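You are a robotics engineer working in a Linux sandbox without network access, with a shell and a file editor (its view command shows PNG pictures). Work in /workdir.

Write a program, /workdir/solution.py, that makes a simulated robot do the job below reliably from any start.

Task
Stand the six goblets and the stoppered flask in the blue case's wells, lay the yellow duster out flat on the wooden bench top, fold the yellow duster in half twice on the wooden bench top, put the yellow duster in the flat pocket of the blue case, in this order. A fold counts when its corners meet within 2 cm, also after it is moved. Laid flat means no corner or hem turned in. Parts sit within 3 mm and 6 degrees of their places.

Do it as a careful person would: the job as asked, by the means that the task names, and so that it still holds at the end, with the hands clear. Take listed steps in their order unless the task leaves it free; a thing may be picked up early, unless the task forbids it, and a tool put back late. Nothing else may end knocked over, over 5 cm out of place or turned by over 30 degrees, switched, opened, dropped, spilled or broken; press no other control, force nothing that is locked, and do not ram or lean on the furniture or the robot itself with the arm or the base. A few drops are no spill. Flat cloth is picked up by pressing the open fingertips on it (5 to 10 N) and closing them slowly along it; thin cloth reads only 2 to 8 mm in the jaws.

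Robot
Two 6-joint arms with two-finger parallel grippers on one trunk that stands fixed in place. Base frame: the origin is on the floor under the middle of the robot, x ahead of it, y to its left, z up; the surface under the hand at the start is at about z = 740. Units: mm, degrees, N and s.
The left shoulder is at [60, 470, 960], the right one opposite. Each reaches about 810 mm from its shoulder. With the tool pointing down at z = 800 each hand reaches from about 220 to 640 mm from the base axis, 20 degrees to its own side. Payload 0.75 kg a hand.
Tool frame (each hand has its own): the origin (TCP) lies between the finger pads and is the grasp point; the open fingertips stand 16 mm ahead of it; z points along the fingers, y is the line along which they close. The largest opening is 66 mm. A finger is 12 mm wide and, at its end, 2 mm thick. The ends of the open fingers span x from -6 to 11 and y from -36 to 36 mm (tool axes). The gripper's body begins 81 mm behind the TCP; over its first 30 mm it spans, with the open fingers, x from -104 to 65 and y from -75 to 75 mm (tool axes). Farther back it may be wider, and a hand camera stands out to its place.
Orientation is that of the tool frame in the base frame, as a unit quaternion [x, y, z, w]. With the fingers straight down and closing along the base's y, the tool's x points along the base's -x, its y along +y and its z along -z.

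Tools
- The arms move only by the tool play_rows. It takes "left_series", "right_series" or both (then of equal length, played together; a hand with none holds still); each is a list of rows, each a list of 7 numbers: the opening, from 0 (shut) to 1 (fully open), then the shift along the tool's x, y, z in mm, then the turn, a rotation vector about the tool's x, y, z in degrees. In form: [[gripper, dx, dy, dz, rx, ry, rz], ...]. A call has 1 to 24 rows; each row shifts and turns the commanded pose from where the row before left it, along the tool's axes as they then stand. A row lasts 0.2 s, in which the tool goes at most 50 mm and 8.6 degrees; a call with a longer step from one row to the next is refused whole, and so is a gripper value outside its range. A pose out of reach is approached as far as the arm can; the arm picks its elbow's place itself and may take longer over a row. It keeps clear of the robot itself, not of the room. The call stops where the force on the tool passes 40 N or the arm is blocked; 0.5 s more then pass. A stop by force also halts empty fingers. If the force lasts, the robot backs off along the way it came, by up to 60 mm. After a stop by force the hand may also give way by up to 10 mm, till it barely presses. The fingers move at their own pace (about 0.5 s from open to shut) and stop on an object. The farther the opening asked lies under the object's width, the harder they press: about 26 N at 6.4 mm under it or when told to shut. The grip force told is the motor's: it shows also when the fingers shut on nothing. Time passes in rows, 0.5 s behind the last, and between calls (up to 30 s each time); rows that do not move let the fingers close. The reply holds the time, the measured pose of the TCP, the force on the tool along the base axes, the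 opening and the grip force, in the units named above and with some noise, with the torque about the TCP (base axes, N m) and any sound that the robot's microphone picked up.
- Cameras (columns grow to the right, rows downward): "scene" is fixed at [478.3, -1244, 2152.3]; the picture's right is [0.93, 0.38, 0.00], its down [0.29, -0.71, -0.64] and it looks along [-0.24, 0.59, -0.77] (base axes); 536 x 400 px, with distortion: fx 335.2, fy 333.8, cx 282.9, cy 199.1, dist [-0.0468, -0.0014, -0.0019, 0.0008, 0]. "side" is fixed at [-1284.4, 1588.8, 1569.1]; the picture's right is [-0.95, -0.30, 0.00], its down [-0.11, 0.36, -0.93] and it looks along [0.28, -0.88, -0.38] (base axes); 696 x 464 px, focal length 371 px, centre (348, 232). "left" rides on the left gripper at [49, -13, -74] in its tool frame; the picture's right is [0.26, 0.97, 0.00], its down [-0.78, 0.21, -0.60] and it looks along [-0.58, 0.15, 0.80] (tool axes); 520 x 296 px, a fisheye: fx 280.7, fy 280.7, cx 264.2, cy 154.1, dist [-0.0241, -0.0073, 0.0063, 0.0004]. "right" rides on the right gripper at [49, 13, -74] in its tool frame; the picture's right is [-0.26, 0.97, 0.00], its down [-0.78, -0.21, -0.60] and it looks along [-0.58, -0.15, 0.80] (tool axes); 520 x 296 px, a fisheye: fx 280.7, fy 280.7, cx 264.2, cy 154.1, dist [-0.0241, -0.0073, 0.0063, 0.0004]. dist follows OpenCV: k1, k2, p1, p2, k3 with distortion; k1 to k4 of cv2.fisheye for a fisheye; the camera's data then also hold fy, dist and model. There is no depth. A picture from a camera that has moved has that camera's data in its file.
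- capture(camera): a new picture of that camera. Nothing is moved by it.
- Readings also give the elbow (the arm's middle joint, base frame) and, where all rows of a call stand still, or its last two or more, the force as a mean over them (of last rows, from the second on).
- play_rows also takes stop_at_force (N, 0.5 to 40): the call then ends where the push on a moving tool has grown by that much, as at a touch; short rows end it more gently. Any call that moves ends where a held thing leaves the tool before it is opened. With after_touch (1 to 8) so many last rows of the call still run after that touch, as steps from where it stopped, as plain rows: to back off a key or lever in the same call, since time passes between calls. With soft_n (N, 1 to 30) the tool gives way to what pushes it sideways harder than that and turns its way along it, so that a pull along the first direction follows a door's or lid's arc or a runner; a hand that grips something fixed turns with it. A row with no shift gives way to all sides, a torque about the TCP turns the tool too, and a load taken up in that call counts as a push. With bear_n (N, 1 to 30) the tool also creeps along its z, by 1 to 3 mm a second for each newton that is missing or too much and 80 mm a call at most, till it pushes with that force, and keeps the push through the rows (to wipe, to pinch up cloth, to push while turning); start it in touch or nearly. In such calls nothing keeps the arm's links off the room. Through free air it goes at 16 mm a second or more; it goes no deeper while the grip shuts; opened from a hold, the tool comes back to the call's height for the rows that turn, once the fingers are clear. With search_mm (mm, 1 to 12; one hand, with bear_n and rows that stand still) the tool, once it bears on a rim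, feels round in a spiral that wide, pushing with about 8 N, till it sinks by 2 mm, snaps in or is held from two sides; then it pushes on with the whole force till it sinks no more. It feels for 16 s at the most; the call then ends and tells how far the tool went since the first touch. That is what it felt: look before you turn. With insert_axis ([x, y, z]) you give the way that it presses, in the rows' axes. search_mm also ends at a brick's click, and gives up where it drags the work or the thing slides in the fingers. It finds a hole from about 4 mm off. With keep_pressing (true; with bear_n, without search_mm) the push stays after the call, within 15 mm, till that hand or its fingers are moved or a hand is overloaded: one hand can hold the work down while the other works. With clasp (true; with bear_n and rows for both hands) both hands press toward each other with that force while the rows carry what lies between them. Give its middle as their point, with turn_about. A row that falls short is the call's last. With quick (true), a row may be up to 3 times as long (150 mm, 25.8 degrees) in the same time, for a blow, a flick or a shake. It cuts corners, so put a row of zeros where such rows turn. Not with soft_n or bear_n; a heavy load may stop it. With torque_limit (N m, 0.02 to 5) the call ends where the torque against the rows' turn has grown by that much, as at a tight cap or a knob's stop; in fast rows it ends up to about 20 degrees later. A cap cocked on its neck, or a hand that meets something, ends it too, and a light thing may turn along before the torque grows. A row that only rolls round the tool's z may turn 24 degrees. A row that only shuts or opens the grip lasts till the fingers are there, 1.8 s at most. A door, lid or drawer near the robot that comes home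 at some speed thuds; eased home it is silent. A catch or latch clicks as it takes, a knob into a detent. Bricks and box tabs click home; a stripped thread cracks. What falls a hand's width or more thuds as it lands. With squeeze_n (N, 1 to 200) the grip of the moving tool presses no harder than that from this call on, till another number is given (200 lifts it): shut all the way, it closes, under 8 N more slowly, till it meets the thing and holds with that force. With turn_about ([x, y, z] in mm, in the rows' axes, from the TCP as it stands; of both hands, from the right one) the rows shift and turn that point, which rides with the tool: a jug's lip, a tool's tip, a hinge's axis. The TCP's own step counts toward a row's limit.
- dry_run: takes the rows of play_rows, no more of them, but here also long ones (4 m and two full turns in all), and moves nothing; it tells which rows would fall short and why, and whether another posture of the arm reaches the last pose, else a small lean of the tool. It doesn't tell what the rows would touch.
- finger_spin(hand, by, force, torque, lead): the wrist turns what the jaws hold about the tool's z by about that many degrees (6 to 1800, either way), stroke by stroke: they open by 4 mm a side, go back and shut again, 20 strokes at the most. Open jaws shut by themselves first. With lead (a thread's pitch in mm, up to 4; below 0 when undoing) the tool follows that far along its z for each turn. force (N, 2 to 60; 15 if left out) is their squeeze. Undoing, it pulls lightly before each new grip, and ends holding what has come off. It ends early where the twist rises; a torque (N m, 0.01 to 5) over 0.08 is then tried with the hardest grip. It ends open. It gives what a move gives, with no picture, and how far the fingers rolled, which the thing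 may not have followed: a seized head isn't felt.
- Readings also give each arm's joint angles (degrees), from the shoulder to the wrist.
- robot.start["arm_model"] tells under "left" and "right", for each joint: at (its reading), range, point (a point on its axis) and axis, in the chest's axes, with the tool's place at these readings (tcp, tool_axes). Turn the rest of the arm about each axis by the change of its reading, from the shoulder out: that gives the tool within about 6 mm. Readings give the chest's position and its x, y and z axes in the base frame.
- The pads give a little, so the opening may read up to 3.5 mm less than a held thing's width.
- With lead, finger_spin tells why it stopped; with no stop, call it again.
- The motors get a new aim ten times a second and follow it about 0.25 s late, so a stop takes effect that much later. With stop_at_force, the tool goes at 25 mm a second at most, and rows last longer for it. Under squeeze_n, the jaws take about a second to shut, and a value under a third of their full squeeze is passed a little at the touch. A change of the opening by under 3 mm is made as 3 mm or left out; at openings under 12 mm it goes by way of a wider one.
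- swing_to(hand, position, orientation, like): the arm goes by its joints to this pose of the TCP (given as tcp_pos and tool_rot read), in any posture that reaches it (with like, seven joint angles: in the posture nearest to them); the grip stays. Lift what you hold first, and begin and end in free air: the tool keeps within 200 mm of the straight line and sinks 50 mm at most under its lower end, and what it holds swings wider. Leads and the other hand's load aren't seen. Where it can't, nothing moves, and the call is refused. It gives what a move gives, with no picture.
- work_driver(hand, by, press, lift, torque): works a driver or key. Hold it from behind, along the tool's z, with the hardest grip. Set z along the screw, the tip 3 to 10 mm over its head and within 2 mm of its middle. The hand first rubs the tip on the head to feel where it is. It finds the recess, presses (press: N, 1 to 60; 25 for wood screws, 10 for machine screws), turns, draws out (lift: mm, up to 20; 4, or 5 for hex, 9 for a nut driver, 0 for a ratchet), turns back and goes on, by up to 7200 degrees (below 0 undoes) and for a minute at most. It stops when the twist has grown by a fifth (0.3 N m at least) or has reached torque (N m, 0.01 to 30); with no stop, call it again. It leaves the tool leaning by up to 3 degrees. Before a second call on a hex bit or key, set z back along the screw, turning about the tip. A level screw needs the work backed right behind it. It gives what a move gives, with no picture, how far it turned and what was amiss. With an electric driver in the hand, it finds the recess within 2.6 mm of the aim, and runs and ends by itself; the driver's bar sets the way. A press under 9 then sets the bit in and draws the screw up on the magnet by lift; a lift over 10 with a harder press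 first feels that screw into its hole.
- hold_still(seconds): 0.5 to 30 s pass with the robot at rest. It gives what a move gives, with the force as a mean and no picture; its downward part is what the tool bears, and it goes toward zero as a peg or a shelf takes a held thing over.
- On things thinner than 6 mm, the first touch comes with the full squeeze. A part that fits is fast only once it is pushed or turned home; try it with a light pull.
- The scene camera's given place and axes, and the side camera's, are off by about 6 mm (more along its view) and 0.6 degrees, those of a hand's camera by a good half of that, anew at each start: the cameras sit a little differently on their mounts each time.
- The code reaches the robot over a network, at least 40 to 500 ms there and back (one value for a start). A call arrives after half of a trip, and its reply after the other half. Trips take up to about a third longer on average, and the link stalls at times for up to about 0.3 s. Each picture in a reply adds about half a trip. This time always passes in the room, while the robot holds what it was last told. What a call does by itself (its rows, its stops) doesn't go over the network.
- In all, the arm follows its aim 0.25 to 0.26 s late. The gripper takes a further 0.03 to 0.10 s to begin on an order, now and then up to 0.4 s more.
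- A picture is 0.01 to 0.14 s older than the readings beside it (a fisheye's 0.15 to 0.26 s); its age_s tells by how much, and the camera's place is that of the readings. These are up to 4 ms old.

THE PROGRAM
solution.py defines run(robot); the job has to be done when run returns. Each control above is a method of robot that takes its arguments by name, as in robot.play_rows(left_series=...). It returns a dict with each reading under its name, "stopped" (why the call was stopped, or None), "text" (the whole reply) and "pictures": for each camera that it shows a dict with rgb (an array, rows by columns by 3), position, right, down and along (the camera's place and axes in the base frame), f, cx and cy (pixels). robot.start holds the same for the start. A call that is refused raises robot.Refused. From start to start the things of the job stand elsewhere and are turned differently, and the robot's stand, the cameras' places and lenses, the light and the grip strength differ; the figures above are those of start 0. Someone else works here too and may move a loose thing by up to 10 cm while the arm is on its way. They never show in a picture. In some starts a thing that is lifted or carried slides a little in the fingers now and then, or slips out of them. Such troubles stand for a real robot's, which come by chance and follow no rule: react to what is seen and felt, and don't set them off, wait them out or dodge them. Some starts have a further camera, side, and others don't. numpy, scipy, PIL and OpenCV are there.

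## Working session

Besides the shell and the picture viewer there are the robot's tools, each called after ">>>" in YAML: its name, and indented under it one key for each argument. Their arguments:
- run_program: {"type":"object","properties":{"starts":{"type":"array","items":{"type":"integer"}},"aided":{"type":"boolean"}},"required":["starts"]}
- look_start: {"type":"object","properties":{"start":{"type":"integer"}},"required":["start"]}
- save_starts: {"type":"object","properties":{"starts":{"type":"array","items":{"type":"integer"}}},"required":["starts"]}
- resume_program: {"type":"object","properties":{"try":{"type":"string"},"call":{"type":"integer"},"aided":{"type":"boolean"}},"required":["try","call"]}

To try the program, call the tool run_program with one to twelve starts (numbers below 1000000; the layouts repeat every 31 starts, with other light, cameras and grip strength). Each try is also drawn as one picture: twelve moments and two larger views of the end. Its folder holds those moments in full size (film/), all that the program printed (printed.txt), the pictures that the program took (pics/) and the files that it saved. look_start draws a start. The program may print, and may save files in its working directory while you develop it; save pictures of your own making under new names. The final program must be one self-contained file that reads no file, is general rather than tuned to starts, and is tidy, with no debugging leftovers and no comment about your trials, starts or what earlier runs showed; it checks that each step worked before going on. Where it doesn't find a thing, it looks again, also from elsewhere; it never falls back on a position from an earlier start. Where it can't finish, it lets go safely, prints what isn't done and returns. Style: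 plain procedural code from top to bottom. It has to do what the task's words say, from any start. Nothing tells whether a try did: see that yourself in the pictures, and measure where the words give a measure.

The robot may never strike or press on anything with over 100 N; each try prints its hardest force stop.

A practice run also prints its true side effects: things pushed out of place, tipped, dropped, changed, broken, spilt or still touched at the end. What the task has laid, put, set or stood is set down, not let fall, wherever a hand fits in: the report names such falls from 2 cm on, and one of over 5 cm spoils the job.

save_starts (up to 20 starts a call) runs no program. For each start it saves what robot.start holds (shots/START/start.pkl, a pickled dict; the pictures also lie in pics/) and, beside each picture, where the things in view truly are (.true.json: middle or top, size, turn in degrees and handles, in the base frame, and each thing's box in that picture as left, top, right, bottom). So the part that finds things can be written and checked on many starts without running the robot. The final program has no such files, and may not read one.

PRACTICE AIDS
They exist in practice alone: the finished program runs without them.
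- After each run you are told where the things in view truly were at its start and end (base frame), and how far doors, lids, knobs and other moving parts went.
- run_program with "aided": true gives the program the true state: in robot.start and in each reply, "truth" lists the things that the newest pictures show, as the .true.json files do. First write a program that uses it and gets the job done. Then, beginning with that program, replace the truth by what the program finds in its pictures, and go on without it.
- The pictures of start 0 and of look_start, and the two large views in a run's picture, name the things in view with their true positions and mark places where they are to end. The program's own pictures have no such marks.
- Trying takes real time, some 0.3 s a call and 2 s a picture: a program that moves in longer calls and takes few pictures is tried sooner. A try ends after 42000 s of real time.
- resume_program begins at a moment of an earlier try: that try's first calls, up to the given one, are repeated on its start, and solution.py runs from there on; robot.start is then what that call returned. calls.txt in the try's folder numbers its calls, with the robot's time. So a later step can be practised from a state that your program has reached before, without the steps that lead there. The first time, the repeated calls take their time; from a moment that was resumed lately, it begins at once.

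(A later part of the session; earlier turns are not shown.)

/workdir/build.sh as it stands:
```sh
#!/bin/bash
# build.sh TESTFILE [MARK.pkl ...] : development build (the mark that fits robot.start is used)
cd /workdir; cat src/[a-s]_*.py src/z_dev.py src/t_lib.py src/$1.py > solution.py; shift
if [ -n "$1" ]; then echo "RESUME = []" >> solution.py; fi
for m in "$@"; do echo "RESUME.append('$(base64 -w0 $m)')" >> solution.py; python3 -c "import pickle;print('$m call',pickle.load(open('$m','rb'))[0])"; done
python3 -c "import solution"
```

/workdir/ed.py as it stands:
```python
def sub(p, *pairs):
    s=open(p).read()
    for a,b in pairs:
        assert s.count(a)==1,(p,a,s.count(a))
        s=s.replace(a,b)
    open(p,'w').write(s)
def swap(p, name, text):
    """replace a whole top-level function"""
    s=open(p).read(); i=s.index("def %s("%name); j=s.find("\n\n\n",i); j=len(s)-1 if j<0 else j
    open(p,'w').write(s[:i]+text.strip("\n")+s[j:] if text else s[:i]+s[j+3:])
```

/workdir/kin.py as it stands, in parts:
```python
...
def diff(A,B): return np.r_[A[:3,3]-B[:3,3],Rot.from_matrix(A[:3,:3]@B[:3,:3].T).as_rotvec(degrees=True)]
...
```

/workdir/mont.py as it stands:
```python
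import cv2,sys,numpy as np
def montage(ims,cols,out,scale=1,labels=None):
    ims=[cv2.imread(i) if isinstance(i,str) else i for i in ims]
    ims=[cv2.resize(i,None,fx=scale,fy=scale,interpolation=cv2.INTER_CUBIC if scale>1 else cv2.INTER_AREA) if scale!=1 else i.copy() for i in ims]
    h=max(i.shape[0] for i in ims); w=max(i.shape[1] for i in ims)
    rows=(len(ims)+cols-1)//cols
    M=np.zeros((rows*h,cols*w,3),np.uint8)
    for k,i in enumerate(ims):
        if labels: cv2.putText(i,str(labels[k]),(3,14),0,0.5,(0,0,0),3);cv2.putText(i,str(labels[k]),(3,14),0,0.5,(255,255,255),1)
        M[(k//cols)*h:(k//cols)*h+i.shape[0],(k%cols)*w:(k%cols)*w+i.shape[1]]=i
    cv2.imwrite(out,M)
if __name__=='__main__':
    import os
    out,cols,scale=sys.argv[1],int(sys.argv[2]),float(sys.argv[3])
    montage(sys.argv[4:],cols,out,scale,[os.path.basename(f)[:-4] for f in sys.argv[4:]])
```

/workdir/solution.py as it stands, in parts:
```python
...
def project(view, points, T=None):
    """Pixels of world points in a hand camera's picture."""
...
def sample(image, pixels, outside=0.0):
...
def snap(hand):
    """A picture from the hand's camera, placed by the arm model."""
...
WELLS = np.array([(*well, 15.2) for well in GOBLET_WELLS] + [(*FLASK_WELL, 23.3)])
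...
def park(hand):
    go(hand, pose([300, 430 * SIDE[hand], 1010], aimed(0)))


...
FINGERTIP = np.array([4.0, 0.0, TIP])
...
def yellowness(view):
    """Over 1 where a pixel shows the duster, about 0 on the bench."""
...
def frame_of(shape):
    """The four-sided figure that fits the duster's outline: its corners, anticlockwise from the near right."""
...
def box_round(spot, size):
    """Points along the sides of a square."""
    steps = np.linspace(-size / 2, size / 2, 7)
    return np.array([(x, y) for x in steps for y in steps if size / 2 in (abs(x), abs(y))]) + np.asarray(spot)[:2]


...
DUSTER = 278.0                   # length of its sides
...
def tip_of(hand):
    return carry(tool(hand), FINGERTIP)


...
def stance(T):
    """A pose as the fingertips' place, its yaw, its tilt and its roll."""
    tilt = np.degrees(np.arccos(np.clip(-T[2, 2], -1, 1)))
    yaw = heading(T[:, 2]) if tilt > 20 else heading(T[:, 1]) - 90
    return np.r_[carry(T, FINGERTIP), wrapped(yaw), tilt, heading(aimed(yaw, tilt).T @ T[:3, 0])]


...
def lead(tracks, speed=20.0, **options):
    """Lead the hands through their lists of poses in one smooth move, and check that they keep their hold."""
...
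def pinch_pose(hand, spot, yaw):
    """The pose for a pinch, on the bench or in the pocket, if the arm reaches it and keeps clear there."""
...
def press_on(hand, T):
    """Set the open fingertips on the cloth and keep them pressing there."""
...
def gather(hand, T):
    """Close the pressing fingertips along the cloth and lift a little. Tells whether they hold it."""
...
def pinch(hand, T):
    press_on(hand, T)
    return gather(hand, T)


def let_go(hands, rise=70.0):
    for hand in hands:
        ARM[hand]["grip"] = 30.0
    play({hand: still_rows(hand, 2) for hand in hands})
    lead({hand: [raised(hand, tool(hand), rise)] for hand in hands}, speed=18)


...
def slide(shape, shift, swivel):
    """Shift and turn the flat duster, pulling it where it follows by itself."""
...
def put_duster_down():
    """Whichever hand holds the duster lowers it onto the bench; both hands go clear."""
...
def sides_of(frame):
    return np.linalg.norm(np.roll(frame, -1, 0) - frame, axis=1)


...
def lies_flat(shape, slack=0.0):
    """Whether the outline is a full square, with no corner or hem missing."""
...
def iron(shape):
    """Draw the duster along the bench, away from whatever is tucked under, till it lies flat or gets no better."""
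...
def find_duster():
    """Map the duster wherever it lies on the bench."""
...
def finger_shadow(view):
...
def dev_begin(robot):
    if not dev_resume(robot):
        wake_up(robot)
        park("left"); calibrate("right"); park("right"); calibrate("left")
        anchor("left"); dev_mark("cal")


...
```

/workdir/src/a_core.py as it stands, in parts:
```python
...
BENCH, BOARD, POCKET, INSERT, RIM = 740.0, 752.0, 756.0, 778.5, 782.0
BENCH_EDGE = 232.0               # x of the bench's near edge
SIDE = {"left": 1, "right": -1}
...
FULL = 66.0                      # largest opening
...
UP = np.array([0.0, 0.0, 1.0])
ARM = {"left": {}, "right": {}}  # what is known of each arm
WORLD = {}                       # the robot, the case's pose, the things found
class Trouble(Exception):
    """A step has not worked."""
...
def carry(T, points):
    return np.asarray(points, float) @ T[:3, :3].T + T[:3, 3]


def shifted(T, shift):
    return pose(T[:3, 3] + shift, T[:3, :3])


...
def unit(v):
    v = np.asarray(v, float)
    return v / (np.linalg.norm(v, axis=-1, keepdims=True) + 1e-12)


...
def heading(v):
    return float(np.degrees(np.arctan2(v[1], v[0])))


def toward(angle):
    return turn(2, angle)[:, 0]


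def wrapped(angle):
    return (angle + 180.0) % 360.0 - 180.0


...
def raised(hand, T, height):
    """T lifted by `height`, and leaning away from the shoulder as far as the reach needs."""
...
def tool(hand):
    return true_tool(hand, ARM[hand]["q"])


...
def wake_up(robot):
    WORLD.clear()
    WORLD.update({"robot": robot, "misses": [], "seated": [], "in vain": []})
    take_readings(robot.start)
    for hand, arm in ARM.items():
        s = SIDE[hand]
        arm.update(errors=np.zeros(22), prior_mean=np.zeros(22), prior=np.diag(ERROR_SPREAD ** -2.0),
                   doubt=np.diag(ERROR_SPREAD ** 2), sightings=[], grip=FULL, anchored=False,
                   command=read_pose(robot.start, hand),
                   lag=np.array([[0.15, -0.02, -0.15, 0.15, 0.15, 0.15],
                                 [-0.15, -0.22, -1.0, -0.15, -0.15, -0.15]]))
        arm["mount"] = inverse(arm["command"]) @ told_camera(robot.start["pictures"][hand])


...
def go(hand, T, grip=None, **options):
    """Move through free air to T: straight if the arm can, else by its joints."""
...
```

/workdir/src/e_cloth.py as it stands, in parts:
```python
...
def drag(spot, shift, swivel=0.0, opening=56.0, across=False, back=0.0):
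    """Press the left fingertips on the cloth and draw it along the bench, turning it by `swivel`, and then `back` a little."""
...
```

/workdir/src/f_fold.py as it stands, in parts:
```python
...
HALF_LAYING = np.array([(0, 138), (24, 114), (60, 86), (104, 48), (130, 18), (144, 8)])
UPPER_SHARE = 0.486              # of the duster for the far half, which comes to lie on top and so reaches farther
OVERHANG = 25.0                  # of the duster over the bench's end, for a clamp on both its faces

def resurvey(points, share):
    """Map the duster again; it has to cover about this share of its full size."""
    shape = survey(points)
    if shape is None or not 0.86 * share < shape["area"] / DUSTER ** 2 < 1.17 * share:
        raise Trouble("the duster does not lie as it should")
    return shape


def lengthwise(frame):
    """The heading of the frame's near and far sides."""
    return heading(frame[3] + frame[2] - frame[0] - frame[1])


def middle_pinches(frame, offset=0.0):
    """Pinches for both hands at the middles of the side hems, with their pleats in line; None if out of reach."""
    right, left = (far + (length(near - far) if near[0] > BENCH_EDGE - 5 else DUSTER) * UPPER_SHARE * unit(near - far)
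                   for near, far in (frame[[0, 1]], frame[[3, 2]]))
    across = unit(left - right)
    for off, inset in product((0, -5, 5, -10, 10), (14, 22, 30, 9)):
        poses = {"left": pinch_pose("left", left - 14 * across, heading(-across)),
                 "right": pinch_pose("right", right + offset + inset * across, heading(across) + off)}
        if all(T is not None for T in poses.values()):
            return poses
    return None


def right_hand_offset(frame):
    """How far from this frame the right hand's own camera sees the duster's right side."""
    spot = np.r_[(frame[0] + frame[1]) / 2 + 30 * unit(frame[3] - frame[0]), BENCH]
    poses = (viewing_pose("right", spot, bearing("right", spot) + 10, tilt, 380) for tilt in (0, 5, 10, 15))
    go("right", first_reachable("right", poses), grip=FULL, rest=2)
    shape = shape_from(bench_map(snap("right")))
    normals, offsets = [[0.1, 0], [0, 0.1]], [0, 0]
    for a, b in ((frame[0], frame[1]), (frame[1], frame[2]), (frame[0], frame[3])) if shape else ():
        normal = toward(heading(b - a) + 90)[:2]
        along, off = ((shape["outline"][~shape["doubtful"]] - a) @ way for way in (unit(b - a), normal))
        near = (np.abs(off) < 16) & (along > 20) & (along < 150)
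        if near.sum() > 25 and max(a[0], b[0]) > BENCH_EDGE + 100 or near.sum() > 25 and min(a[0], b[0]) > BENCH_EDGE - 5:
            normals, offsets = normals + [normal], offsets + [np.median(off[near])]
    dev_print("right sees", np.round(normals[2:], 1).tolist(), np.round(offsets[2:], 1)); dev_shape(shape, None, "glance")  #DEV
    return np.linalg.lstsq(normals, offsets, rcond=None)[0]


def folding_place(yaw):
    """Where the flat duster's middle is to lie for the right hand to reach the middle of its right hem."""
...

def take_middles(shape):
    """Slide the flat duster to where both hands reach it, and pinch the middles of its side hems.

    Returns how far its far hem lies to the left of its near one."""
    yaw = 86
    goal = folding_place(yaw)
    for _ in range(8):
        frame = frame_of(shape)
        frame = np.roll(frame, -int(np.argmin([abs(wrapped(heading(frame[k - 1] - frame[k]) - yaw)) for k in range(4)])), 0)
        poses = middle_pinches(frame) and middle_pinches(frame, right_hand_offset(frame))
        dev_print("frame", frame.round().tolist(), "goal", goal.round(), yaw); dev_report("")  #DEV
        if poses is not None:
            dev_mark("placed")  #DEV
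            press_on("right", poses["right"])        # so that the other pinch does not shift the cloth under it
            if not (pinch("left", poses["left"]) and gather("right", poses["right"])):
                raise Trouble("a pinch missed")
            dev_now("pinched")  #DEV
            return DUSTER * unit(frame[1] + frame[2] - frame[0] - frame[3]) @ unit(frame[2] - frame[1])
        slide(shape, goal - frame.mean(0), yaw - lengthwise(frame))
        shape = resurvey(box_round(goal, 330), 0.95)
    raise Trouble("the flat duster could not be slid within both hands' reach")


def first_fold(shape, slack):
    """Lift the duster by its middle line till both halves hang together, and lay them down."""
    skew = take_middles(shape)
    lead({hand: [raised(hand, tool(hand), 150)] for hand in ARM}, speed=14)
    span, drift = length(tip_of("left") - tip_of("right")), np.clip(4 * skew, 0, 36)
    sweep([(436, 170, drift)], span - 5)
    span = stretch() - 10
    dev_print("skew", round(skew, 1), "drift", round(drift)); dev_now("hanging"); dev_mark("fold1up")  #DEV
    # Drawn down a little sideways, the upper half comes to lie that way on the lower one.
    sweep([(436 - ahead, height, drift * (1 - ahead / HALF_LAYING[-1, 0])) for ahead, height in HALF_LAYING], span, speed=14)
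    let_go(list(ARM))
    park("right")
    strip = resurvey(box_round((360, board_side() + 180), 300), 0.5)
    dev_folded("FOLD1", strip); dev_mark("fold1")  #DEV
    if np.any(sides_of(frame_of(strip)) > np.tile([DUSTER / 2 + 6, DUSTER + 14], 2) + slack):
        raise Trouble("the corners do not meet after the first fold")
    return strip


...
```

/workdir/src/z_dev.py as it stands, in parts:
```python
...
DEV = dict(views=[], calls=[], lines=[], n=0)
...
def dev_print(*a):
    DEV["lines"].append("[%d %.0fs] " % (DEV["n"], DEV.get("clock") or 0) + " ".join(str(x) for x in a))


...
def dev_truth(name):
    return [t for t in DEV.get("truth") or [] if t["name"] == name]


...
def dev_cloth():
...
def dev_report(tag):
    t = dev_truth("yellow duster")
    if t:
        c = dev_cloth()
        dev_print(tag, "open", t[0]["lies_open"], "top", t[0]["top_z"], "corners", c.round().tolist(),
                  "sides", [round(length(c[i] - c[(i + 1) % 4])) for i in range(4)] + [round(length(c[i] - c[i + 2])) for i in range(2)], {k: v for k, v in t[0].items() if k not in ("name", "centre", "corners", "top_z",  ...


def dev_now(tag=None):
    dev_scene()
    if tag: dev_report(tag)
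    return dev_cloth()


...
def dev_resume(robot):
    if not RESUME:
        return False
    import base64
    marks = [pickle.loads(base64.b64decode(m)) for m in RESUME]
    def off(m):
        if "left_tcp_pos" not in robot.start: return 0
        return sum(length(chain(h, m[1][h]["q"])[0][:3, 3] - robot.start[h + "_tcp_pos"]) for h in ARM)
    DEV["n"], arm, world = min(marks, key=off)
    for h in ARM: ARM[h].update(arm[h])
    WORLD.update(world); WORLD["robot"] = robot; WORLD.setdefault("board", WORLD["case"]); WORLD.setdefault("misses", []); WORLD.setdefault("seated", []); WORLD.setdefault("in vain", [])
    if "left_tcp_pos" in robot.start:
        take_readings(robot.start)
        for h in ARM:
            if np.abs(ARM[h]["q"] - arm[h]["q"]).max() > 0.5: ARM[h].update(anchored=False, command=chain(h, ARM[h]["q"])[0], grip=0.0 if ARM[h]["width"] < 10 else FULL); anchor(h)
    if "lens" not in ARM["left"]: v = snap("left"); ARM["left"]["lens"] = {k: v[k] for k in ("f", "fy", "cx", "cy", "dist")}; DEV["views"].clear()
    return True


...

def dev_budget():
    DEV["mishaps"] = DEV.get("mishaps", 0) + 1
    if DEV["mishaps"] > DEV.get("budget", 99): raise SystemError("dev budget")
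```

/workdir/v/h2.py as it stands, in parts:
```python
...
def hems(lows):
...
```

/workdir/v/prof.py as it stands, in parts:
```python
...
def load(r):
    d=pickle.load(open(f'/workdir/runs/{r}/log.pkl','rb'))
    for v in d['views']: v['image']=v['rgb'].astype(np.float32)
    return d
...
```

```bash
cd /workdir; cp -r src v/src_075; python3 - <<'E'
from ed import sub, swap
swap("src/f_fold.py", "middle_pinches", '''def middle_pinch(hand, spot, inward):
    """A pinch just inside a side hem, with its pleat across that hem; None if out of reach."""
    poses = (pinch_pose(hand, spot + inset * inward, heading(inward) + off)
             for off, inset in product((0, -5, 5, -10, 10), (14, 22, 30, 9)))
    return next((T for T in poses if T is not None), None)
''')
swap("src/f_fold.py", "right_hand_offset", '''def hems_beside(hand, inward):
    """How far the near and the far hem lie from a hand's fingertips, by its own camera; nan where it cannot tell."""
    view, reaches = snap(hand), []
    view["tag"] = "hems"; view["dots"] = []  #DEV
    score = np.where(finger_shadow(view), np.nan, yellowness(view)).astype(np.float32)
    ahead, aside = np.meshgrid(np.arange(0, 150, 3.0), np.arange(40, 190.0), indexing="ij")
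    for side in (-1, 1):
        outward = toward(heading(inward) + 90 * side * SIDE[hand])
        grid = np.r_[tip_of(hand)[:2], BENCH + 1] + ahead[..., None] * np.r_[inward, 0] + aside[..., None] * outward
        seen = sample(score, project(view, grid), np.nan)
        edge = (seen[:, :-3] > 1) & (seen[:, 1:-2] <= 1) & (seen[:, 3:] <= 1) & (grid[:, :-3, 0] > BENCH_EDGE)
        along, off = ahead[:, :-3][edge], aside[:, :-3][edge] + 0.5
        view["dots"] += list(grid[:, :-3][edge])  #DEV
        near = np.abs(off - np.median(off)) < 15 if len(off) else []
        if np.sum(near) < 12:
            reaches.append(np.nan)
            continue
        slope = np.polyfit(along[near], off[near], 1)[0] * min(np.ptp(along[near]) / 120, 1) ** 2
        reaches.append(np.median((off - slope * along)[near]))
        dev_print("  hem", side, np.sum(near), "from", along[near].min(), "to", along[near].max(), "slope", round(np.degrees(slope), 1), "at", round(reaches[-1], 1))  #DEV
    dev_hems(hand, inward, reaches)  #DEV
    return np.array(reaches)


def aim_at_middle(hand, T, inward, size, extra):
    """Look from just above the pinch T, and shift it till the far half is `extra` longer than the near one."""
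    go(hand, raised(hand, T, 150), grip=FULL)
    go(hand, raised(hand, T, 85), rest=2)
    near, far = hems_beside(hand, inward)
    forward, tip = toward(heading(inward) + 90 * SIDE[hand])[:2], carry(T, FINGERTIP)[:2]
    shift = far - ((size if np.isnan(near) else near + far) + extra) / 2 + (tip_of(hand)[:2] - tip) @ forward
    dev_print("aim", hand, "shift", round(shift, 1), "extra", round(extra, 1), "size", round(size), round(near + far, 1))  #DEV
    poses = (pinch_pose(hand, tip + np.clip(np.nan_to_num(shift), -16, 16) * forward, stance(T)[3] + off) for off in (0, -5, -10))
    return next((P for P in poses if P is not None), None)
''')
swap("src/f_fold.py", "take_middles", '''def take_middles(shape):
    """Slide the flat duster to where both hands reach it, and pinch the middles of its side hems.

    Returns how far its far hem lies to the left of its near one."""
    yaw = 86
    goal = folding_place(yaw)
    for _ in range(8):
        frame = frame_of(shape)
        frame = np.roll(frame, -int(np.argmin([abs(wrapped(heading(frame[k - 1] - frame[k]) - yaw)) for k in range(4)])), 0)
        whole = frame[[0, 3], 0].min() > BENCH_EDGE - 5
        size, ahead = sides_of(frame)[[0, 2]].mean() if whole else DUSTER - 3, unit(frame[1] + frame[2] - frame[0] - frame[3])
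        leftward = unit(frame[2] - frame[1] + whole * (frame[3] - frame[0]))
        skew, poses = DUSTER * ahead @ leftward, {}
        for hand, corner in (("right", frame[1]), ("left", frame[2])):
            poses[hand] = middle_pinch(hand, corner - (size - GAIN) / 2 * ahead, -SIDE[hand] * leftward)
        dev_print("frame", frame.round().tolist(), "goal", goal.round(), "skew", round(skew, 1)); dev_report("")  #DEV
        for hand in ("right", "left"):
            if all(T is not None for T in poses.values()):
                extra = 0.45 * SIDE[hand] * skew - GAIN - WORLD["excess"][hand]
                poses[hand] = aim_at_middle(hand, poses[hand], -SIDE[hand] * leftward, size, extra)
        if all(T is not None for T in poses.values()):
            press_on("right", poses["right"])        # so that the other pinch does not shift the cloth under it
            if not (pinch("left", poses["left"]) and gather("right", poses["right"])):
                raise Trouble("a pinch missed")
            dev_now("pinched")  #DEV
            return skew
        slide(shape, goal - frame.mean(0), yaw - lengthwise(frame))
        shape = resurvey(box_round(goal, 330), 0.95)
    raise Trouble("the flat duster could not be slid within both hands' reach")


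def check_halves(skew, slack):
    """Lift the pinched duster like a tent and see whether its corners would meet; if not, set it down again.

    Returns how far to the left the upper half would come to lie."""
    start = {hand: tool(hand) for hand in ARM}
    forward = np.array([max(335 - min(tip_of(hand)[0] for hand in ARM), 0), 0, 0])
    lead({hand: [raised(hand, shifted(T, forward), height) for height in (35, 75)] for hand, T in start.items()}, speed=12, rest=3)
    dev_now("tent")  #DEV
    leftward = unit((tip_of("left") - tip_of("right"))[:2])
    excess = {hand: np.diff(hems_beside(hand, -SIDE[hand] * leftward))[0] + GAIN for hand in ARM}
    skew += 0.55 * np.nan_to_num(excess["right"] - excess["left"])
    dev_print("TENT excess", {h: round(e, 1) for h, e in excess.items()}, "along", round(skew, 1))  #DEV
    if any(np.hypot(more, skew) > 13 + slack for more in excess.values()) or DEV.get("undo"):
        for hand, more in excess.items():
            WORLD["excess"][hand] = np.clip(WORLD["excess"][hand] + 0.5 * np.nan_to_num(more), -10, 10)
        lead({hand: [shifted(T, 4 * UP)] for hand, T in start.items()}, speed=12)
        let_go(list(ARM))
        raise Trouble("its halves came out unequal")
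    return skew
''')
sub("src/f_fold.py", ('''    skew = take_middles(shape)
    lead({hand: [raised(hand, tool(hand), 150)] for hand in ARM}, speed=14)
''', '''    skew = check_halves(take_middles(shape), slack)
    lead({hand: [raised(hand, tool(hand), 75)] for hand in ARM}, speed=14)
'''), ('''UPPER_SHARE = 0.486              # of the duster for the far half, which comes to lie on top and so reaches farther
''', '''GAIN = 8.0                       # the far half comes to lie on top, and reaches so much farther there
'''))
sub("src/a_core.py", ('"in vain": []})', '"in vain": [], "excess": dict(left=0.0, right=0.0)})'))
sub("src/z_dev.py", ('WORLD.setdefault("in vain", [])', 'WORLD.setdefault("in vain", []); WORLD.setdefault("excess", dict(left=0.0, right=0.0))'),
('def dev_budget():', '''def dev_hems(hand, inward, reaches):
    c = dev_cloth() if dev_truth("yellow duster") else None
    text = ""
    if c is not None:
        f = toward(heading(inward) + 90 * SIDE[hand])[:2]; d = c[:, :2] - tip_of(hand)[:2]
        own = np.argsort(d @ inward)[:2]; text = "true %s along %s" % (np.sort(d[own] @ f).round(1), (d[own] @ inward)[np.argsort(d[own] @ f)].round())
    dev_print("hems", hand, "view", len(DEV["views"]) - 1, np.round(reaches, 1), text, "tilt", round(stance(tool(hand))[4]))


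def dev_budget():'''))
E
cat > src/t_tent.py <<'E'


def main(robot):
    dev_begin(robot)
    WORLD["rods"] = [(carry(WORLD["case"], (x, y, POCKET)), carry(WORLD["case"], (x, y, 885 if radius > 20 else 830)), radius + 3) for x, y, radius in WELLS]
    park("right")
    for k in range(4):
        DEV["undo"] = k < 1
        try:
            shape = iron(find_duster())
            if not lies_flat(shape, 4):
                return dev_print("NOT FLAT")
            first_fold(shape, 3.0 * k)
            return
        except Trouble as trouble:
            dev_print("MISHAP", trouble); dev_now("mishap")
            if "corners" in str(trouble): return
            put_duster_down()
E
./build.sh t_tent runs/075_start1/mark_flat.pkl runs/075_start20/mark_flat.pkl runs/075_start22/mark_flat.pkl; python3 names.py solution.py; head -3 runs/075_start22/calls.txt; sed -n 355,358p runs/075_start22/calls.txt | cut -c1-150
```

```text
runs/075_start1/mark_flat.pkl call 338
runs/075_start20/mark_flat.pkl call 526
runs/075_start22/mark_flat.pkl call 356
unused: ['JOB', 'gripper_body']
twice: {'run'}
1 0.9 s swing_to
2 3.5 s play_rows
3 4.5 s swing_to
355 730.0 s capture
356 731.3 s play_rows
357 734.7 s play_rows
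358 735.0 s capture
```

>>> resume_program:
  try: "075_start22"
  call: 356
  aided: true

```text
start 22: the program ran to its end; ended at 818 s after 42 calls; force stops 0; side effects: none; picture: runs/076_start22/film.png
truly, at the start (base frame, mm): small goblet middle [320.0, -275.0, 782.0], turned -90.0 degrees; small goblet middle [355.0, -349.0, 782.0], turned -94.0 degrees; small goblet middle [428.0, -297.0, 782.0], turned 174.0 degrees; small goblet middle [543.0, -328.0, 782.0], turned -130.0 degrees; small goblet middle [584.0, -267.0, 782.0], turned -166.0 degrees; small goblet middle [465.0, -380.0, 782.0], turned -97.0 degrees; engraved flask middle [525.0, -264.0, 805.0], turned -180.0 degrees; flask stopper middle [524.0, -396.0, 771.0], turned -174.0 degrees; yellow duster middle [566.0, 228.0, 757.0], its own corners [[506.0, 159.0, 741.0], [489.0, 231.0, 760.0], [641.0, 290.0, 741.0], [592.0, 130.0, 747.0]], 31% lying open; wooden bench top top [630.0, 10.0, 740.0], turned 90.0 degrees; flat pocket of the blue case top [385.0, -117.0, 756.0], turned 90.0 degrees; goblet set board middle [445.0, -210.0, 753.0], turned -90.0 degrees; blue presentation case middle [445.0, -117.0, 767.0], turned -90.0 degrees
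truly, at the end (base frame, mm): small goblet middle [500.0, -193.0, 798.0], turned -5.0 degrees; small goblet middle [501.0, -145.0, 798.0], turned -46.0 degrees; small goblet middle [502.0, -49.0, 798.0], turned -174.0 degrees; small goblet middle [559.0, -49.0, 798.0], turned -154.0 degrees; small goblet middle [502.0, -97.0, 798.0], turned -118.0 degrees; small goblet middle [559.0, -193.0, 798.0], turned -84.0 degrees; engraved flask middle [559.0, -121.0, 821.0], turned -166.0 degrees; flask stopper middle [559.0, -121.0, 882.0], turned -152.0 degrees; yellow duster middle [405.0, 162.0, 745.0], its own corners [[374.0, 16.0, 741.0], [336.0, 284.0, 742.0], [437.0, 307.0, 741.0], [485.0, 40.0, 742.0]], 42% lying open; wooden bench top top [630.0, 10.0, 740.0], turned 90.0 degrees; flat pocket of the blue case top [380.0, -120.0, 756.0], turned 90.0 degrees; goblet set board middle [445.0, -210.0, 753.0], turned -90.0 degrees; blue presentation case middle [441.0, -121.0, 767.0], turned -90.0 degrees
```

```bash
cd /workdir; r=$(ls -d runs/* | tail -1); echo $r; grep -v "map view\| then \|case [0-9]" $r/log.txt | sed 's/\.0//g; s/, /,/g; s/ miss .*//; s/ {}//' | cut -c1-170
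```

```text
runs/076_start22
[363 752s] flat? 75105 sides [279. 270. 270. 273.] dents [5.8 5.4 6.3 2.1] hollow 4.8 doubt 0
[363 752s] flat? 75105 sides [279. 270. 270. 273.] dents [5.8 5.4 6.3 2.1] hollow 4.8 doubt 0
[363 752s] frame [[287,1],[563,47],[525,315],[259,273]] goal [404. 161.] skew 11.2
[363 752s]  open 0.97 top 750 corners [[295,-1,741],[260,266,742],[520,312,741],[560,42,742]] sides [269,264,273,268,385,374]
[366 758s]   hem -1 23 from 18 to 84 slope -1.1 at 140.6
[366 758s]   hem 1 28 from 0 to 72 slope 0.6 at 137.2
[366 758s] hems right view 2 [140.6 137.2] true [-133.6  134.3] along [-22. -12.] tilt 18
[366 758s] aim right shift 0.2 extra -13.1 size 275 277.8
[369 764s]   hem -1 21 from 0 to 60 slope 0 at 138.5
[369 764s]   hem 1 15 from 0 to 42 slope 1.2 at 133.1
[369 764s] hems left view 3 [138.5 133.1] true [-135.8  127.6] along [ -4. -18.] tilt 0
[369 764s] aim left shift -1.3 extra -2.9 size 275 271.6
[372 769s] pinch right [430.  39. 744.] yaw -263 tilt 18 down [ 1.2  4.5 -1.4  1.1 -0.5 -0.2] [-7.1 -9.2  8. ]
[375 774s] pinch left [394. 279. 744.] yaw -83 tilt 0 down [ 0.7  0.4 -6.6 -0.2 -0.4  0.2] [-1.6  0.9  9.8]
[378 781s]  width 1.9
[381 788s]  width 1.9
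[382 788s] pinched open 0.87 top 776 corners [[315,1,741],[283,272,742],[509,311,743],[553,41,742]] sides [273,229,273,241,366,355]
[384 792s] tent open 0.42 top 854 corners [[378,6,741],[347,277,741],[446,298,741],[492,30,741]] sides [273,100,272,116,300,286]
[385 792s]   hem -1 13 from 0 to 36 slope 0.4 at 56.2
[385 792s]   hem 1 17 from 0 to 48 slope 1.2 at 54.9
[385 792s] hems left view 4 [56.2 54.9] true [-51.1  49.1] along [ -9. -14.] tilt 1
[386 792s]   hem -1 19 from 24 to 120 slope -1.2 at 61.3
[386 792s]   hem 1 30 from 0 to 87 slope 0.6 at 57.7
[386 792s] hems right view 5 [61.3 57.7] true [-60.3  55.4] along [-25. -17.] tilt 18
[386 792s] TENT excess {'left': np.float64(6.7),'right': np.float64(4.4)} along 10
[389 799s] MISHAP its halves came out unequal
[390 799s] mishap open 0.42 top 769 corners [[380,8,741],[346,277,742],[448,298,741],[492,30,742]] sides [271,104,271,114,298,286]
[398 818s] flat? 32759 sides [120. 283. 111. 283.] dents [10.4 10.7  5.7  4.2] hollow 8.9 doubt 0
[398 818s] NOT FLAT
[398 818s] real time 106
```

```bash
cd /workdir; python3 - <<'E'
from ed import sub, swap
sub("src/f_fold.py", ("for height in (35, 75)]", "for height in (20, 40)]"),
("""        lead({hand: [shifted(T, 4 * UP)] for hand, T in start.items()}, speed=12)
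        let_go(list(ARM))
""", """        ahead = np.array([leftward[1], -leftward[0], 0])
        lead({hand: [shifted(T, forward + 4 * UP - 38 * ahead)] for hand, T in start.items()}, speed=12)
        middle = (tip_of("left") + tip_of("right"))[:2] / 2
        let_go(list(ARM))
        park("right")
        drag(middle + 85 * ahead[:2], 130 * ahead[:2], across=True)
"""), ("raised(hand, tool(hand), 75)", "raised(hand, tool(hand), 110)"))
E
./build.sh t_tent runs/075_start1/mark_flat.pkl runs/075_start20/mark_flat.pkl runs/075_start22/mark_flat.pkl; cat > d.sh <<'E'
#!/bin/bash
# d.sh RUN [extra grep -v pattern] : compact log
for r in /workdir/runs/$1*; do echo $r; grep -v "map view\| then \|case [0-9]\|  hem \|MARK\|lack \|stretch\|^\[[0-9 s]*\]  open${2:+\\|$2}" $r/log.txt | sed 's/\.0\b//g; s/, /,/g; s/ miss .*//; s/ {}//; s/np.float64//g; s/array//g; s/  */ /g; s/ down \[.*//; s/,74[12]\]/]/g' | cut -c1-165; done
E
chmod +x d.sh
```

```text
runs/075_start1/mark_flat.pkl call 338
runs/075_start20/mark_flat.pkl call 526
runs/075_start22/mark_flat.pkl call 356
```

>>> resume_program:
  try: "075_start22"
  call: 356
  aided: true

```text
start 22: the program ran to its end; ended at 940 s after 103 calls; force stops 0; side effects: none; picture: runs/077_start22/film.png
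truly, at the start (base frame, mm): small goblet middle [320.0, -275.0, 782.0], turned -90.0 degrees; small goblet middle [355.0, -349.0, 782.0], turned -94.0 degrees; small goblet middle [428.0, -297.0, 782.0], turned 174.0 degrees; small goblet middle [543.0, -328.0, 782.0], turned -130.0 degrees; small goblet middle [584.0, -267.0, 782.0], turned -166.0 degrees; small goblet middle [465.0, -380.0, 782.0], turned -97.0 degrees; engraved flask middle [525.0, -264.0, 805.0], turned -180.0 degrees; flask stopper middle [524.0, -396.0, 771.0], turned -174.0 degrees; yellow duster middle [566.0, 228.0, 757.0], its own corners [[506.0, 159.0, 741.0], [489.0, 231.0, 760.0], [641.0, 290.0, 741.0], [592.0, 130.0, 747.0]], 31% lying open; wooden bench top top [630.0, 10.0, 740.0], turned 90.0 degrees; flat pocket of the blue case top [385.0, -117.0, 756.0], turned 90.0 degrees; goblet set board middle [445.0, -210.0, 753.0], turned -90.0 degrees; blue presentation case middle [445.0, -117.0, 767.0], turned -90.0 degrees
truly, at the end (base frame, mm): small goblet middle [500.0, -193.0, 798.0], turned -5.0 degrees; small goblet middle [501.0, -145.0, 798.0], turned -46.0 degrees; small goblet middle [502.0, -49.0, 798.0], turned -174.0 degrees; small goblet middle [559.0, -49.0, 798.0], turned -154.0 degrees; small goblet middle [502.0, -97.0, 798.0], turned -118.0 degrees; small goblet middle [559.0, -193.0, 798.0], turned -84.0 degrees; engraved flask middle [559.0, -121.0, 821.0], turned -166.0 degrees; flask stopper middle [559.0, -121.0, 882.0], turned -152.0 degrees; yellow duster middle [341.0, 166.0, 742.0], its own corners [[400.0, 27.0, 741.0], [400.0, 302.0, 741.0], [404.0, 307.0, 741.0], [408.0, 34.0, 745.0]], 49% lying open; wooden bench top top [630.0, 10.0,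 740.0], turned 90.0 degrees; flat pocket of the blue case top [380.0, -120.0, 756.0], turned 90.0 degrees; goblet set board middle [445.0, -210.0, 753.0], turned -90.0 degrees; blue presentation case middle [441.0, -121.0, 767.0], turned -90.0 degrees
```

>>> resume_program:
  try: "075_start20"
  call: 526
  aided: true

```text
start 20: the program ran to its end; ended at 1175 s after 101 calls; force stops 0; side effects: none; picture: runs/078_start20/film.png
truly, at the start (base frame, mm): small goblet middle [324.0, -252.0, 782.0], turned 72.0 degrees; small goblet middle [294.0, -340.0, 782.0], turned 106.0 degrees; small goblet middle [414.0, -278.0, 782.0], turned -66.0 degrees; small goblet middle [513.0, -285.0, 782.0], turned -3.0 degrees; small goblet middle [460.0, -225.0, 782.0], turned -90.0 degrees; small goblet middle [387.0, -400.0, 756.0], turned 1.0 degrees; engraved flask middle [555.0, -225.0, 805.0], turned -90.0 degrees; flask stopper middle [506.0, -353.0, 771.0], turned -101.0 degrees; yellow duster middle [505.0, 269.0, 759.0], its own corners [[437.0, 207.0, 741.0], [421.0, 284.0, 757.0], [589.0, 306.0, 742.0], [516.0, 193.0, 741.0]], 24% lying open; wooden bench top top [630.0, 60.0, 740.0], turned 90.0 degrees; flat pocket of the blue case top [384.0, -67.0, 756.0], turned 90.0 degrees; goblet set board middle [445.0, -160.0, 753.0], turned -90.0 degrees; blue presentation case middle [445.0, -67.0, 767.0], turned -90.0 degrees
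truly, at the end (base frame, mm): small goblet middle [504.0, -141.0, 798.0], turned 36.0 degrees; small goblet middle [561.0, -141.0, 798.0], turned 106.0 degrees; small goblet middle [504.0, -45.0, 798.0], turned -42.0 degrees; small goblet middle [503.0, 3.0, 798.0], turned 21.0 degrees; small goblet middle [562.0, 3.0, 798.0], turned -127.0 degrees; small goblet middle [504.0, -93.0, 798.0], turned -162.0 degrees; engraved flask middle [562.0, -69.0, 821.0], turned -77.0 degrees; flask stopper middle [562.0, -69.0, 883.0], turned -126.0 degrees; yellow duster middle [357.0, 223.0, 743.0], its own corners [[411.0, 355.0, 741.0], [396.0, 82.0, 741.0], [439.0, 90.0, 743.0], [419.0, 366.0, 741.0]], 54% lying open; wooden bench top top [630.0, 60.0, 740.0], turned 90.0 degrees; flat pocket of the blue case top [383.0, -69.0, 756.0], turned 90.0 degrees; goblet set board middle [445.0, -160.0, 753.0], turned -90.0 degrees
```

```bash
cd /workdir; ./d.sh 077; ./d.sh 078
```

```text
/workdir/runs/077_start22
[363 752s] flat? 75651 sides [281. 272. 270. 274.] dents [5.9 5.6 6.5 2.3] hollow 4.8 doubt 0
[363 752s] flat? 75651 sides [281. 272. 270. 274.] dents [5.9 5.6 6.5 2.3] hollow 4.8 doubt 0
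[363 752s] frame [[287,0],[564,46],[525,315],[259,273]] goal [404. 161.] skew 10.5
[366 758s] hems right view 2 [141.5 136.4] true [-133.6 134.4] along [-20. -10.] tilt 18
[366 758s] aim right shift -1.6 extra -12.7 size 276 277.9
[369 764s] hems left view 3 [137.5 134.5] true [-134.3 129.1] along [ -3. -17.] tilt 0
[369 764s] aim left shift -1.1 extra -3.3 size 276 272
[372 768s] pinch right [429. 38. 744.] yaw -263 tilt 18
[375 773s] pinch left [394. 280. 744.] yaw -83 tilt 0
[378 779s] width 1.9
[381 786s] width 1.9
[382 786s] pinched open 0.86 top 776 corners [[315,-1],[282,269],[506,311,743],[551,42]] sides [273,227,272,240,366,352]
[384 789s] tent open 0.67 top 818 corners [[346,3],[306,269],[484,304,743],[526,37]] sides [269,181,271,183,331,320]
[385 789s] hems left view 4 [92.9 nan] true [-91. 89.8] along [ -4. -12.] tilt 0
[386 789s] hems right view 5 [93.8 94.3] true [-90.6 91.8] along [-20. -13.] tilt 18
[386 789s] TENT excess {'left': (nan),'right': (8.6)} along 10.5
[393 808s] drag [461. 165.] [129. 19.] 0
[396 812s] MISHAP its halves came out unequal
[397 812s] mishap open 0.95 top 755 corners [[369,8],[329,276],[596,318],[617,45]] sides [271,270,273,250,384,368]
[404 827s] flat? 74242 sides [263. 270. 281. 274.] dents [4.8 5. 7.9 5.7] hollow 5 doubt 0
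[407 838s] drag [385. 231.] [-59. 40.] 0
[412 847s] ironed open 0.99 top 749 corners [[328,31],[292,302],[561,338,743],[590,70]] sides [274,272,270,266,386,378]
[412 847s] flat? 77401 sides [275. 274. 281. 281.] dents [5.1 3.7 5.2 5.7] hollow 4.4 doubt 0
[412 847s] flat? 77401 sides [275. 274. 281. 281.] dents [5.1 3.7 5.2 5.7] hollow 4.4 doubt 0
[412 847s] frame [[322,28],[594,69],[564,342],[286,306]] goal [404. 161.] skew 6
[416 860s] drag [354. 72.] [-58. -7.] -11
[422 871s] frame [[261,21],[543,31],[542,303],[268,303]] goal [404. 161.] skew 8
[425 877s] hems right view 9 [149.2 129.1] true [-143.3 127.7] along [-21. -11.] tilt 12
[425 877s] aim right shift 0.7 extra -15.9 size 278 278.3
[428 883s] hems left view 10 [137.4 134.5] true [-134.2 131.9] along [-11. -17.] tilt 0
[428 883s] aim left shift 0.5 extra -4.4 size 278 271.9
[431 888s] pinch right [409. 43. 744.] yaw 89 tilt 12
[434 893s] pinch left [407. 286. 744.] yaw -91 tilt 0
[437 900s] width 1.9
[440 907s] width 1.9
[441 907s] pinched open 0.87 top 775 corners [[290,25],[296,300],[528,304,743],[529,32]] sides [275,232,272,238,366,356]
[443 910s] tent open 0.68 top 817 corners [[321,24],[325,296],[509,301,743],[505,30]] sides [272,184,271,183,335,321]
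[444 910s] hems left view 11 [92.4 nan] true [-89.5 94.5] along [-11. -18.] tilt 1
[445 910s] hems right view 12 [93.5 95.3] true [-88.9 93.1] along [-21. -13.] tilt 12
[445 910s] TENT excess {'left': (nan),'right': (9.7)} along 8
[450 921s] skew 8 drift 32
[451 921s] hanging open 0.08 top 927 corners [[427,44,795],[441,316,791],[449,323,793],[446,53,792]] sides [272,11,270,21,280,263]
[458 939s] FOLD1 area 39306 sides [140,282,139,278] dents [5,9,5,1] open 0.49 corners [[406,19],[411,294],[415,298],[414,25,745]] APART [6,11]
[459 940s] real time 255
/workdir/runs/078_start20
[531 1019s] flat? 74061 sides [268. 271. 276. 269.] dents [7.5 1.2 3. 4. ] hollow 6.6 doubt 0
[531 1019s] flat? 74061 sides [268. 271. 276. 269.] dents [7.5 1.2 3. 4. ] hollow 6.6 doubt 0
[531 1019s] frame [[303,140],[558,221],[479,479],[216,394]] goal [394. 226.] skew 3.4
[534 1028s] drag [447. 228.] [-30. -98.] -22
[538 1034s] frame [[253,83],[525,90],[507,366],[245,356]] goal [394. 226.] skew -5
[541 1039s] hems right view 3 [141.7 91.9] true [-129.9 138.9] along [ 3. -7.] tilt 29
[541 1039s] aim right shift -23.5 extra -5.7 size 267 233.5
[544 1044s] hems left view 4 [128.6 143. ] true [-130.4 134.8] along [-15. -16.] tilt 0
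[544 1044s] aim left shift 13.4 extra -10.3 size 267 271.5
[547 1048s] pinch right [379. 99. 744.] yaw -267 tilt 24
[550 1052s] pinch left [392. 349. 744.] yaw -87 tilt 0
[553 1056s] width 2
[556 1061s] width 1.8
[557 1061s] pinched open 0.88 top 775 corners [[275,363],[278,94,761],[516,90,743],[506,365]] sides [270,239,276,231,365,355]
[559 1064s] tent open 0.69 top 815 corners [[298,361],[301,90,748],[498,93],[485,366]] sides [271,197,273,187,334,332]
[560 1064s] hems left view 5 [95.5 nan] true [-98.2 88. ] along [ -6. -23.] tilt 1
[561 1064s] hems right view 6 [ 86. 115.2] true [-78.2 117.2] along [-16. -0.] tilt 23
[561 1064s] TENT excess {'left': (nan),'right': (37.2)} along -5
[568 1079s] drag [434. 221.] [130. -8.] 0
[570 1081s] MISHAP its halves came out unequal
[571 1081s] mishap open 1 top 750 corners [[318,353],[325,85,749],[596,84,743],[587,360]] sides [268,271,276,269,387,380]
[578 1091s] flat? 74489 sides [271. 277. 272. 268.] dents [5.7 3. 2.9 4.1] hollow 3.5 doubt 0
[578 1091s] flat? 74489 sides [271. 277. 272. 268.] dents [5.7 3. 2.9 4.1] hollow 3.5 doubt 0
[578 1091s] frame [[324,87],[595,85],[589,362],[317,355]] goal [394. 226.] skew -4.1
[581 1099s] drag [371. 211.] [-63. 12.] -5
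[587 1108s] frame [[263,84],[534,87],[532,358],[258,360]] goal [394. 226.] skew -3.3
[590 1114s] hems right view 9 [139.6 101.2] true [-129.4 138.6] along [ -9. -10.] tilt 28
[590 1114s] aim right shift -9.2 extra -16.5 size 272 240.9
[593 1118s] hems left view 10 [133.5 145.2] true [-132.7 138.3] along [-22. -19.] tilt 0
[593 1118s] aim left shift 9.7 extra -9.5 size 272 278.8
[596 1122s] pinch right [392. 100. 744.] yaw 85 tilt 26
[599 1126s] pinch left [410. 344. 744.] yaw -89 tilt 0
[600 1130s] stopped: stopped in row 8 (left hand): the held thing left the tool; the commanded pose is now the measured one
[603 1134s] width 1.8
[606 1144s] width 2
[607 1144s] pinched open 0.86 top 780 corners [[299,370],[287,96,744],[529,88,743],[525,365]] sides [273,242,277,226,364,359]
[609 1146s] tent open 0.68 top 823 corners [[327,370],[314,98,743],[510,93,743],[503,368]] sides [273,196,275,176,331,330]
[610 1146s] hems left view 11 [89.6 nan] true [-92.2 83.2] along [-18. -33.] tilt 1
[611 1146s] hems right view 12 [85.2 90.5] true [-78.9 116.7] along [-10. 5.] tilt 26
[611 1146s] TENT excess {'left': (nan),'right': (13.3)} along -3.3
[616 1155s] skew -3.3 drift 0
[617 1155s] hanging open 0.09 top 925 corners [[429,362,789],[405,103,802],[444,102,764],[429,371,789]] sides [261,54,271,9,262,270]
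[625 1174s] FOLD1 area 41585 sides [157,280,139,281] dents [7,6,6,0] open 0.54 corners [[399,361],[388,88],[431,96,743],[407,372]] APART [14,44]
[626 1175s] MISHAP the corners do not meet after the first fold
[627 1175s] mishap open 0.54 top 755 corners [[399,361],[388,88],[431,96,743],[407,372]] sides [273,44,277,14,266,285]
[627 1175s] real time 238
```

```bash
cd /workdir; cat > v/hm.py <<'E'
import sys,pickle,cv2,numpy as np
sys.path.insert(0,'/workdir')
from mont import montage
import solution as S
ims=[];lab=[]
for spec in sys.argv[3:]:
    run,ids=spec.split(':'); L=pickle.load(open('/workdir/runs/%s/log.pkl'%run,'rb'))
    for h in S.ARM: S.ARM[h].update(L['arm'][h])
    for i in ids.split(','):
        v=L['views'][int(i)]; v['image']=v['rgb'].astype(np.float32); im=v['rgb'][:,:,::-1].copy()
        m=S.finger_shadow(v); y=S.yellowness(v)>1
        for mask,col in ((m,(255,0,0)),(y,(0,160,0))):
            cv2.drawContours(im,cv2.findContours(mask.astype(np.uint8),cv2.RETR_LIST,cv2.CHAIN_APPROX_NONE)[0],-1,col,1)
        if v.get('dots'):
            for p in S.project(v,np.array(v['dots'])): cv2.circle(im,(int(p[0]),int(p[1])),1,(0,0,255),-1)
        ims.append(im); lab.append(run[:3]+' '+i+v['hand'][0])
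montage(ims,int(sys.argv[1]),'/workdir/v/a.png',float(sys.argv[2]),lab)
E
python3 v/hm.py 3 1.0 078_start20:9,10,11,12 077_start22:11,12
```

```text
(no output)
```

View /workdir/v/a.png

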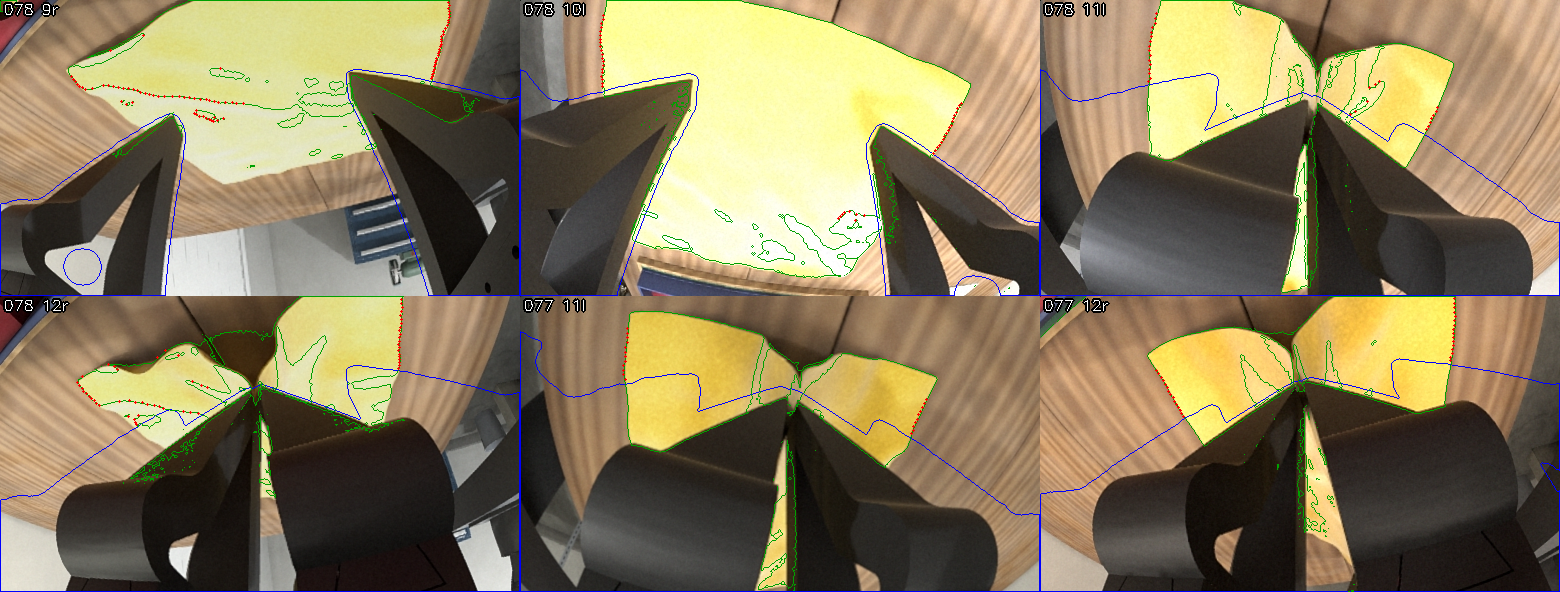

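```bash
cd /workdir; python3 - <<'E'
import pickle,cv2,numpy as np
import solution as S
L=pickle.load(open('runs/078_start20/log.pkl','rb'))
for h in S.ARM: S.ARM[h].update(L['arm'][h])
for i,pts in ((9,[(200,50),(150,110),(230,150),(300,140),(120,40),(100,85),(280,185),(40,80),(470,40),(200,185)]),(12,[(140,125),(160,140),(120,80),(350,50),(380,110),(60,100),(450,80),(230,50)]),(10,[(340,220),(300,240),(200,260),(250,150),(50,50),(480,60)])):
    v=L['views'][i]; v['image']=v['rgb'].astype(np.float32); y=S.yellowness(v); b=cv2.blur(v['rgb'],(5,5))
    print(i,[(p,b[p[1],p[0]].tolist(),round(float(y[p[1],p[0]]),1)) for p in pts])
E
sed -n '/def finger_mask/,/^def snap/p' src/b_see.py; sed -n 1,36p src/c_room.py
```

```text
9 [((200, 50), [224, 222, 137], 2.0), ((150, 110), [227, 229, 187], 0.6), ((230, 150), [229, 230, 201], 0.2), ((300, 140), [228, 229, 183], 0.8), ((120, 40), [78, 59, 39], 0.3), ((100, 85), [226, 227, 163], 1.2), ((280, 185), [158, 128, 96], 0.1), ((40, 80), [204, 173, 137], 0.1), ((470, 40), [135, 107, 78], 0.0), ((200, 185), [189, 158, 125], -0.1)]
12 [((140, 125), [234, 235, 175], 1.1), ((160, 140), [235, 236, 191], 0.7), ((120, 80), [230, 230, 155], 1.5), ((350, 50), [228, 222, 127], 2.0), ((380, 110), [231, 232, 183], 0.8), ((60, 100), [208, 176, 138], 0.1), ((450, 80), [183, 151, 119], -0.1), ((230, 50), [62, 41, 16], 1.7)]
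10 [((340, 220), [255, 254, 249], 0.0), ((300, 240), [254, 254, 243], 1.5), ((200, 260), [255, 255, 209], 1.5), ((250, 150), [253, 253, 185], 1.4), ((50, 50), [169, 136, 108], -0.1), ((480, 60), [220, 179, 141], -0.0)]
def finger_mask(views):
    """The pixels that the open fingers cover: those that stay dark and grey from picture to picture."""
    smooth = np.array([cv2.GaussianBlur(view["image"], (0, 0), 1.0) for view in views])
    top, low = smooth.max(-1), smooth.min(-1)
    dull = np.mean((top < 150) & (top - low < 14 + 0.18 * top), axis=0) > 0.7
    _, labels = cv2.connectedComponents(cv2.morphologyEx(dull.astype(np.uint8), cv2.MORPH_OPEN, disk(2)))
    mask = np.zeros(labels.shape, np.uint8)
    for label in np.argsort(-np.bincount(labels.ravel())[1:])[:2] + 1:
        cv2.drawContours(mask, cv2.findContours((labels == label).astype(np.uint8), cv2.RETR_EXTERNAL,
                                                cv2.CHAIN_APPROX_SIMPLE)[0], -1, 1, -1)
    return grown(cv2.morphologyEx(mask, cv2.MORPH_CLOSE, disk(22)), 5)


def snap(hand):


# ---------------------------------------------------------------- keeping clear

FINGERTIP = np.array([4.0, 0.0, TIP])
PLATE = (-250, -610, 770), (178, 610, 845)       # what the arms stand on, with the room that they keep from it


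def box_shell(low, high, step=9.0):
    axes = [np.linspace(a, b, int(np.ceil((b - a) / step)) + 1) for a, b in zip(low, high)]
    grid = np.stack(np.meshgrid(*axes, indexing="ij"), -1).reshape(-1, 3)
    return grid[np.any((grid == low) | (grid == high), axis=1)]


def gripper_body(hand):
    """Points on the rail, the camera, the bracket opposite it and the wrist, in the tool frame."""
    camera_y = -13 * SIDE[hand]
    return np.vstack([box_shell((-36, -76, -100), (26, 76, -76), 12),
                      box_shell((20, camera_y - 13, -98), (65, camera_y + 13, -73)),
                      box_shell((-110, -24, -140), (-36, 24, -92), 13),
                      box_shell((-38, -22, -225), (20, 22, -100), 22)])


BODY = {hand: gripper_body(hand) for hand in SIDE}


def finger_points(width):
    """Points on both fingers at an opening, in the tool frame."""
    points = []
    for back in (0, 4, 8, 13, 19, 26, 34, 43, 53, 64, 76, 90):
        for x in np.linspace(max(-0.44 * back, -31), min(8 + 0.25 * back, 27), 3 if back < 15 else 5):
            for y in (0.06 * back, min(2 + 0.38 * back, 27)):
                points += [(x, s * (width / 2 + y), TIP - back) for s in (-1, 1)]
    return np.array(points)
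```

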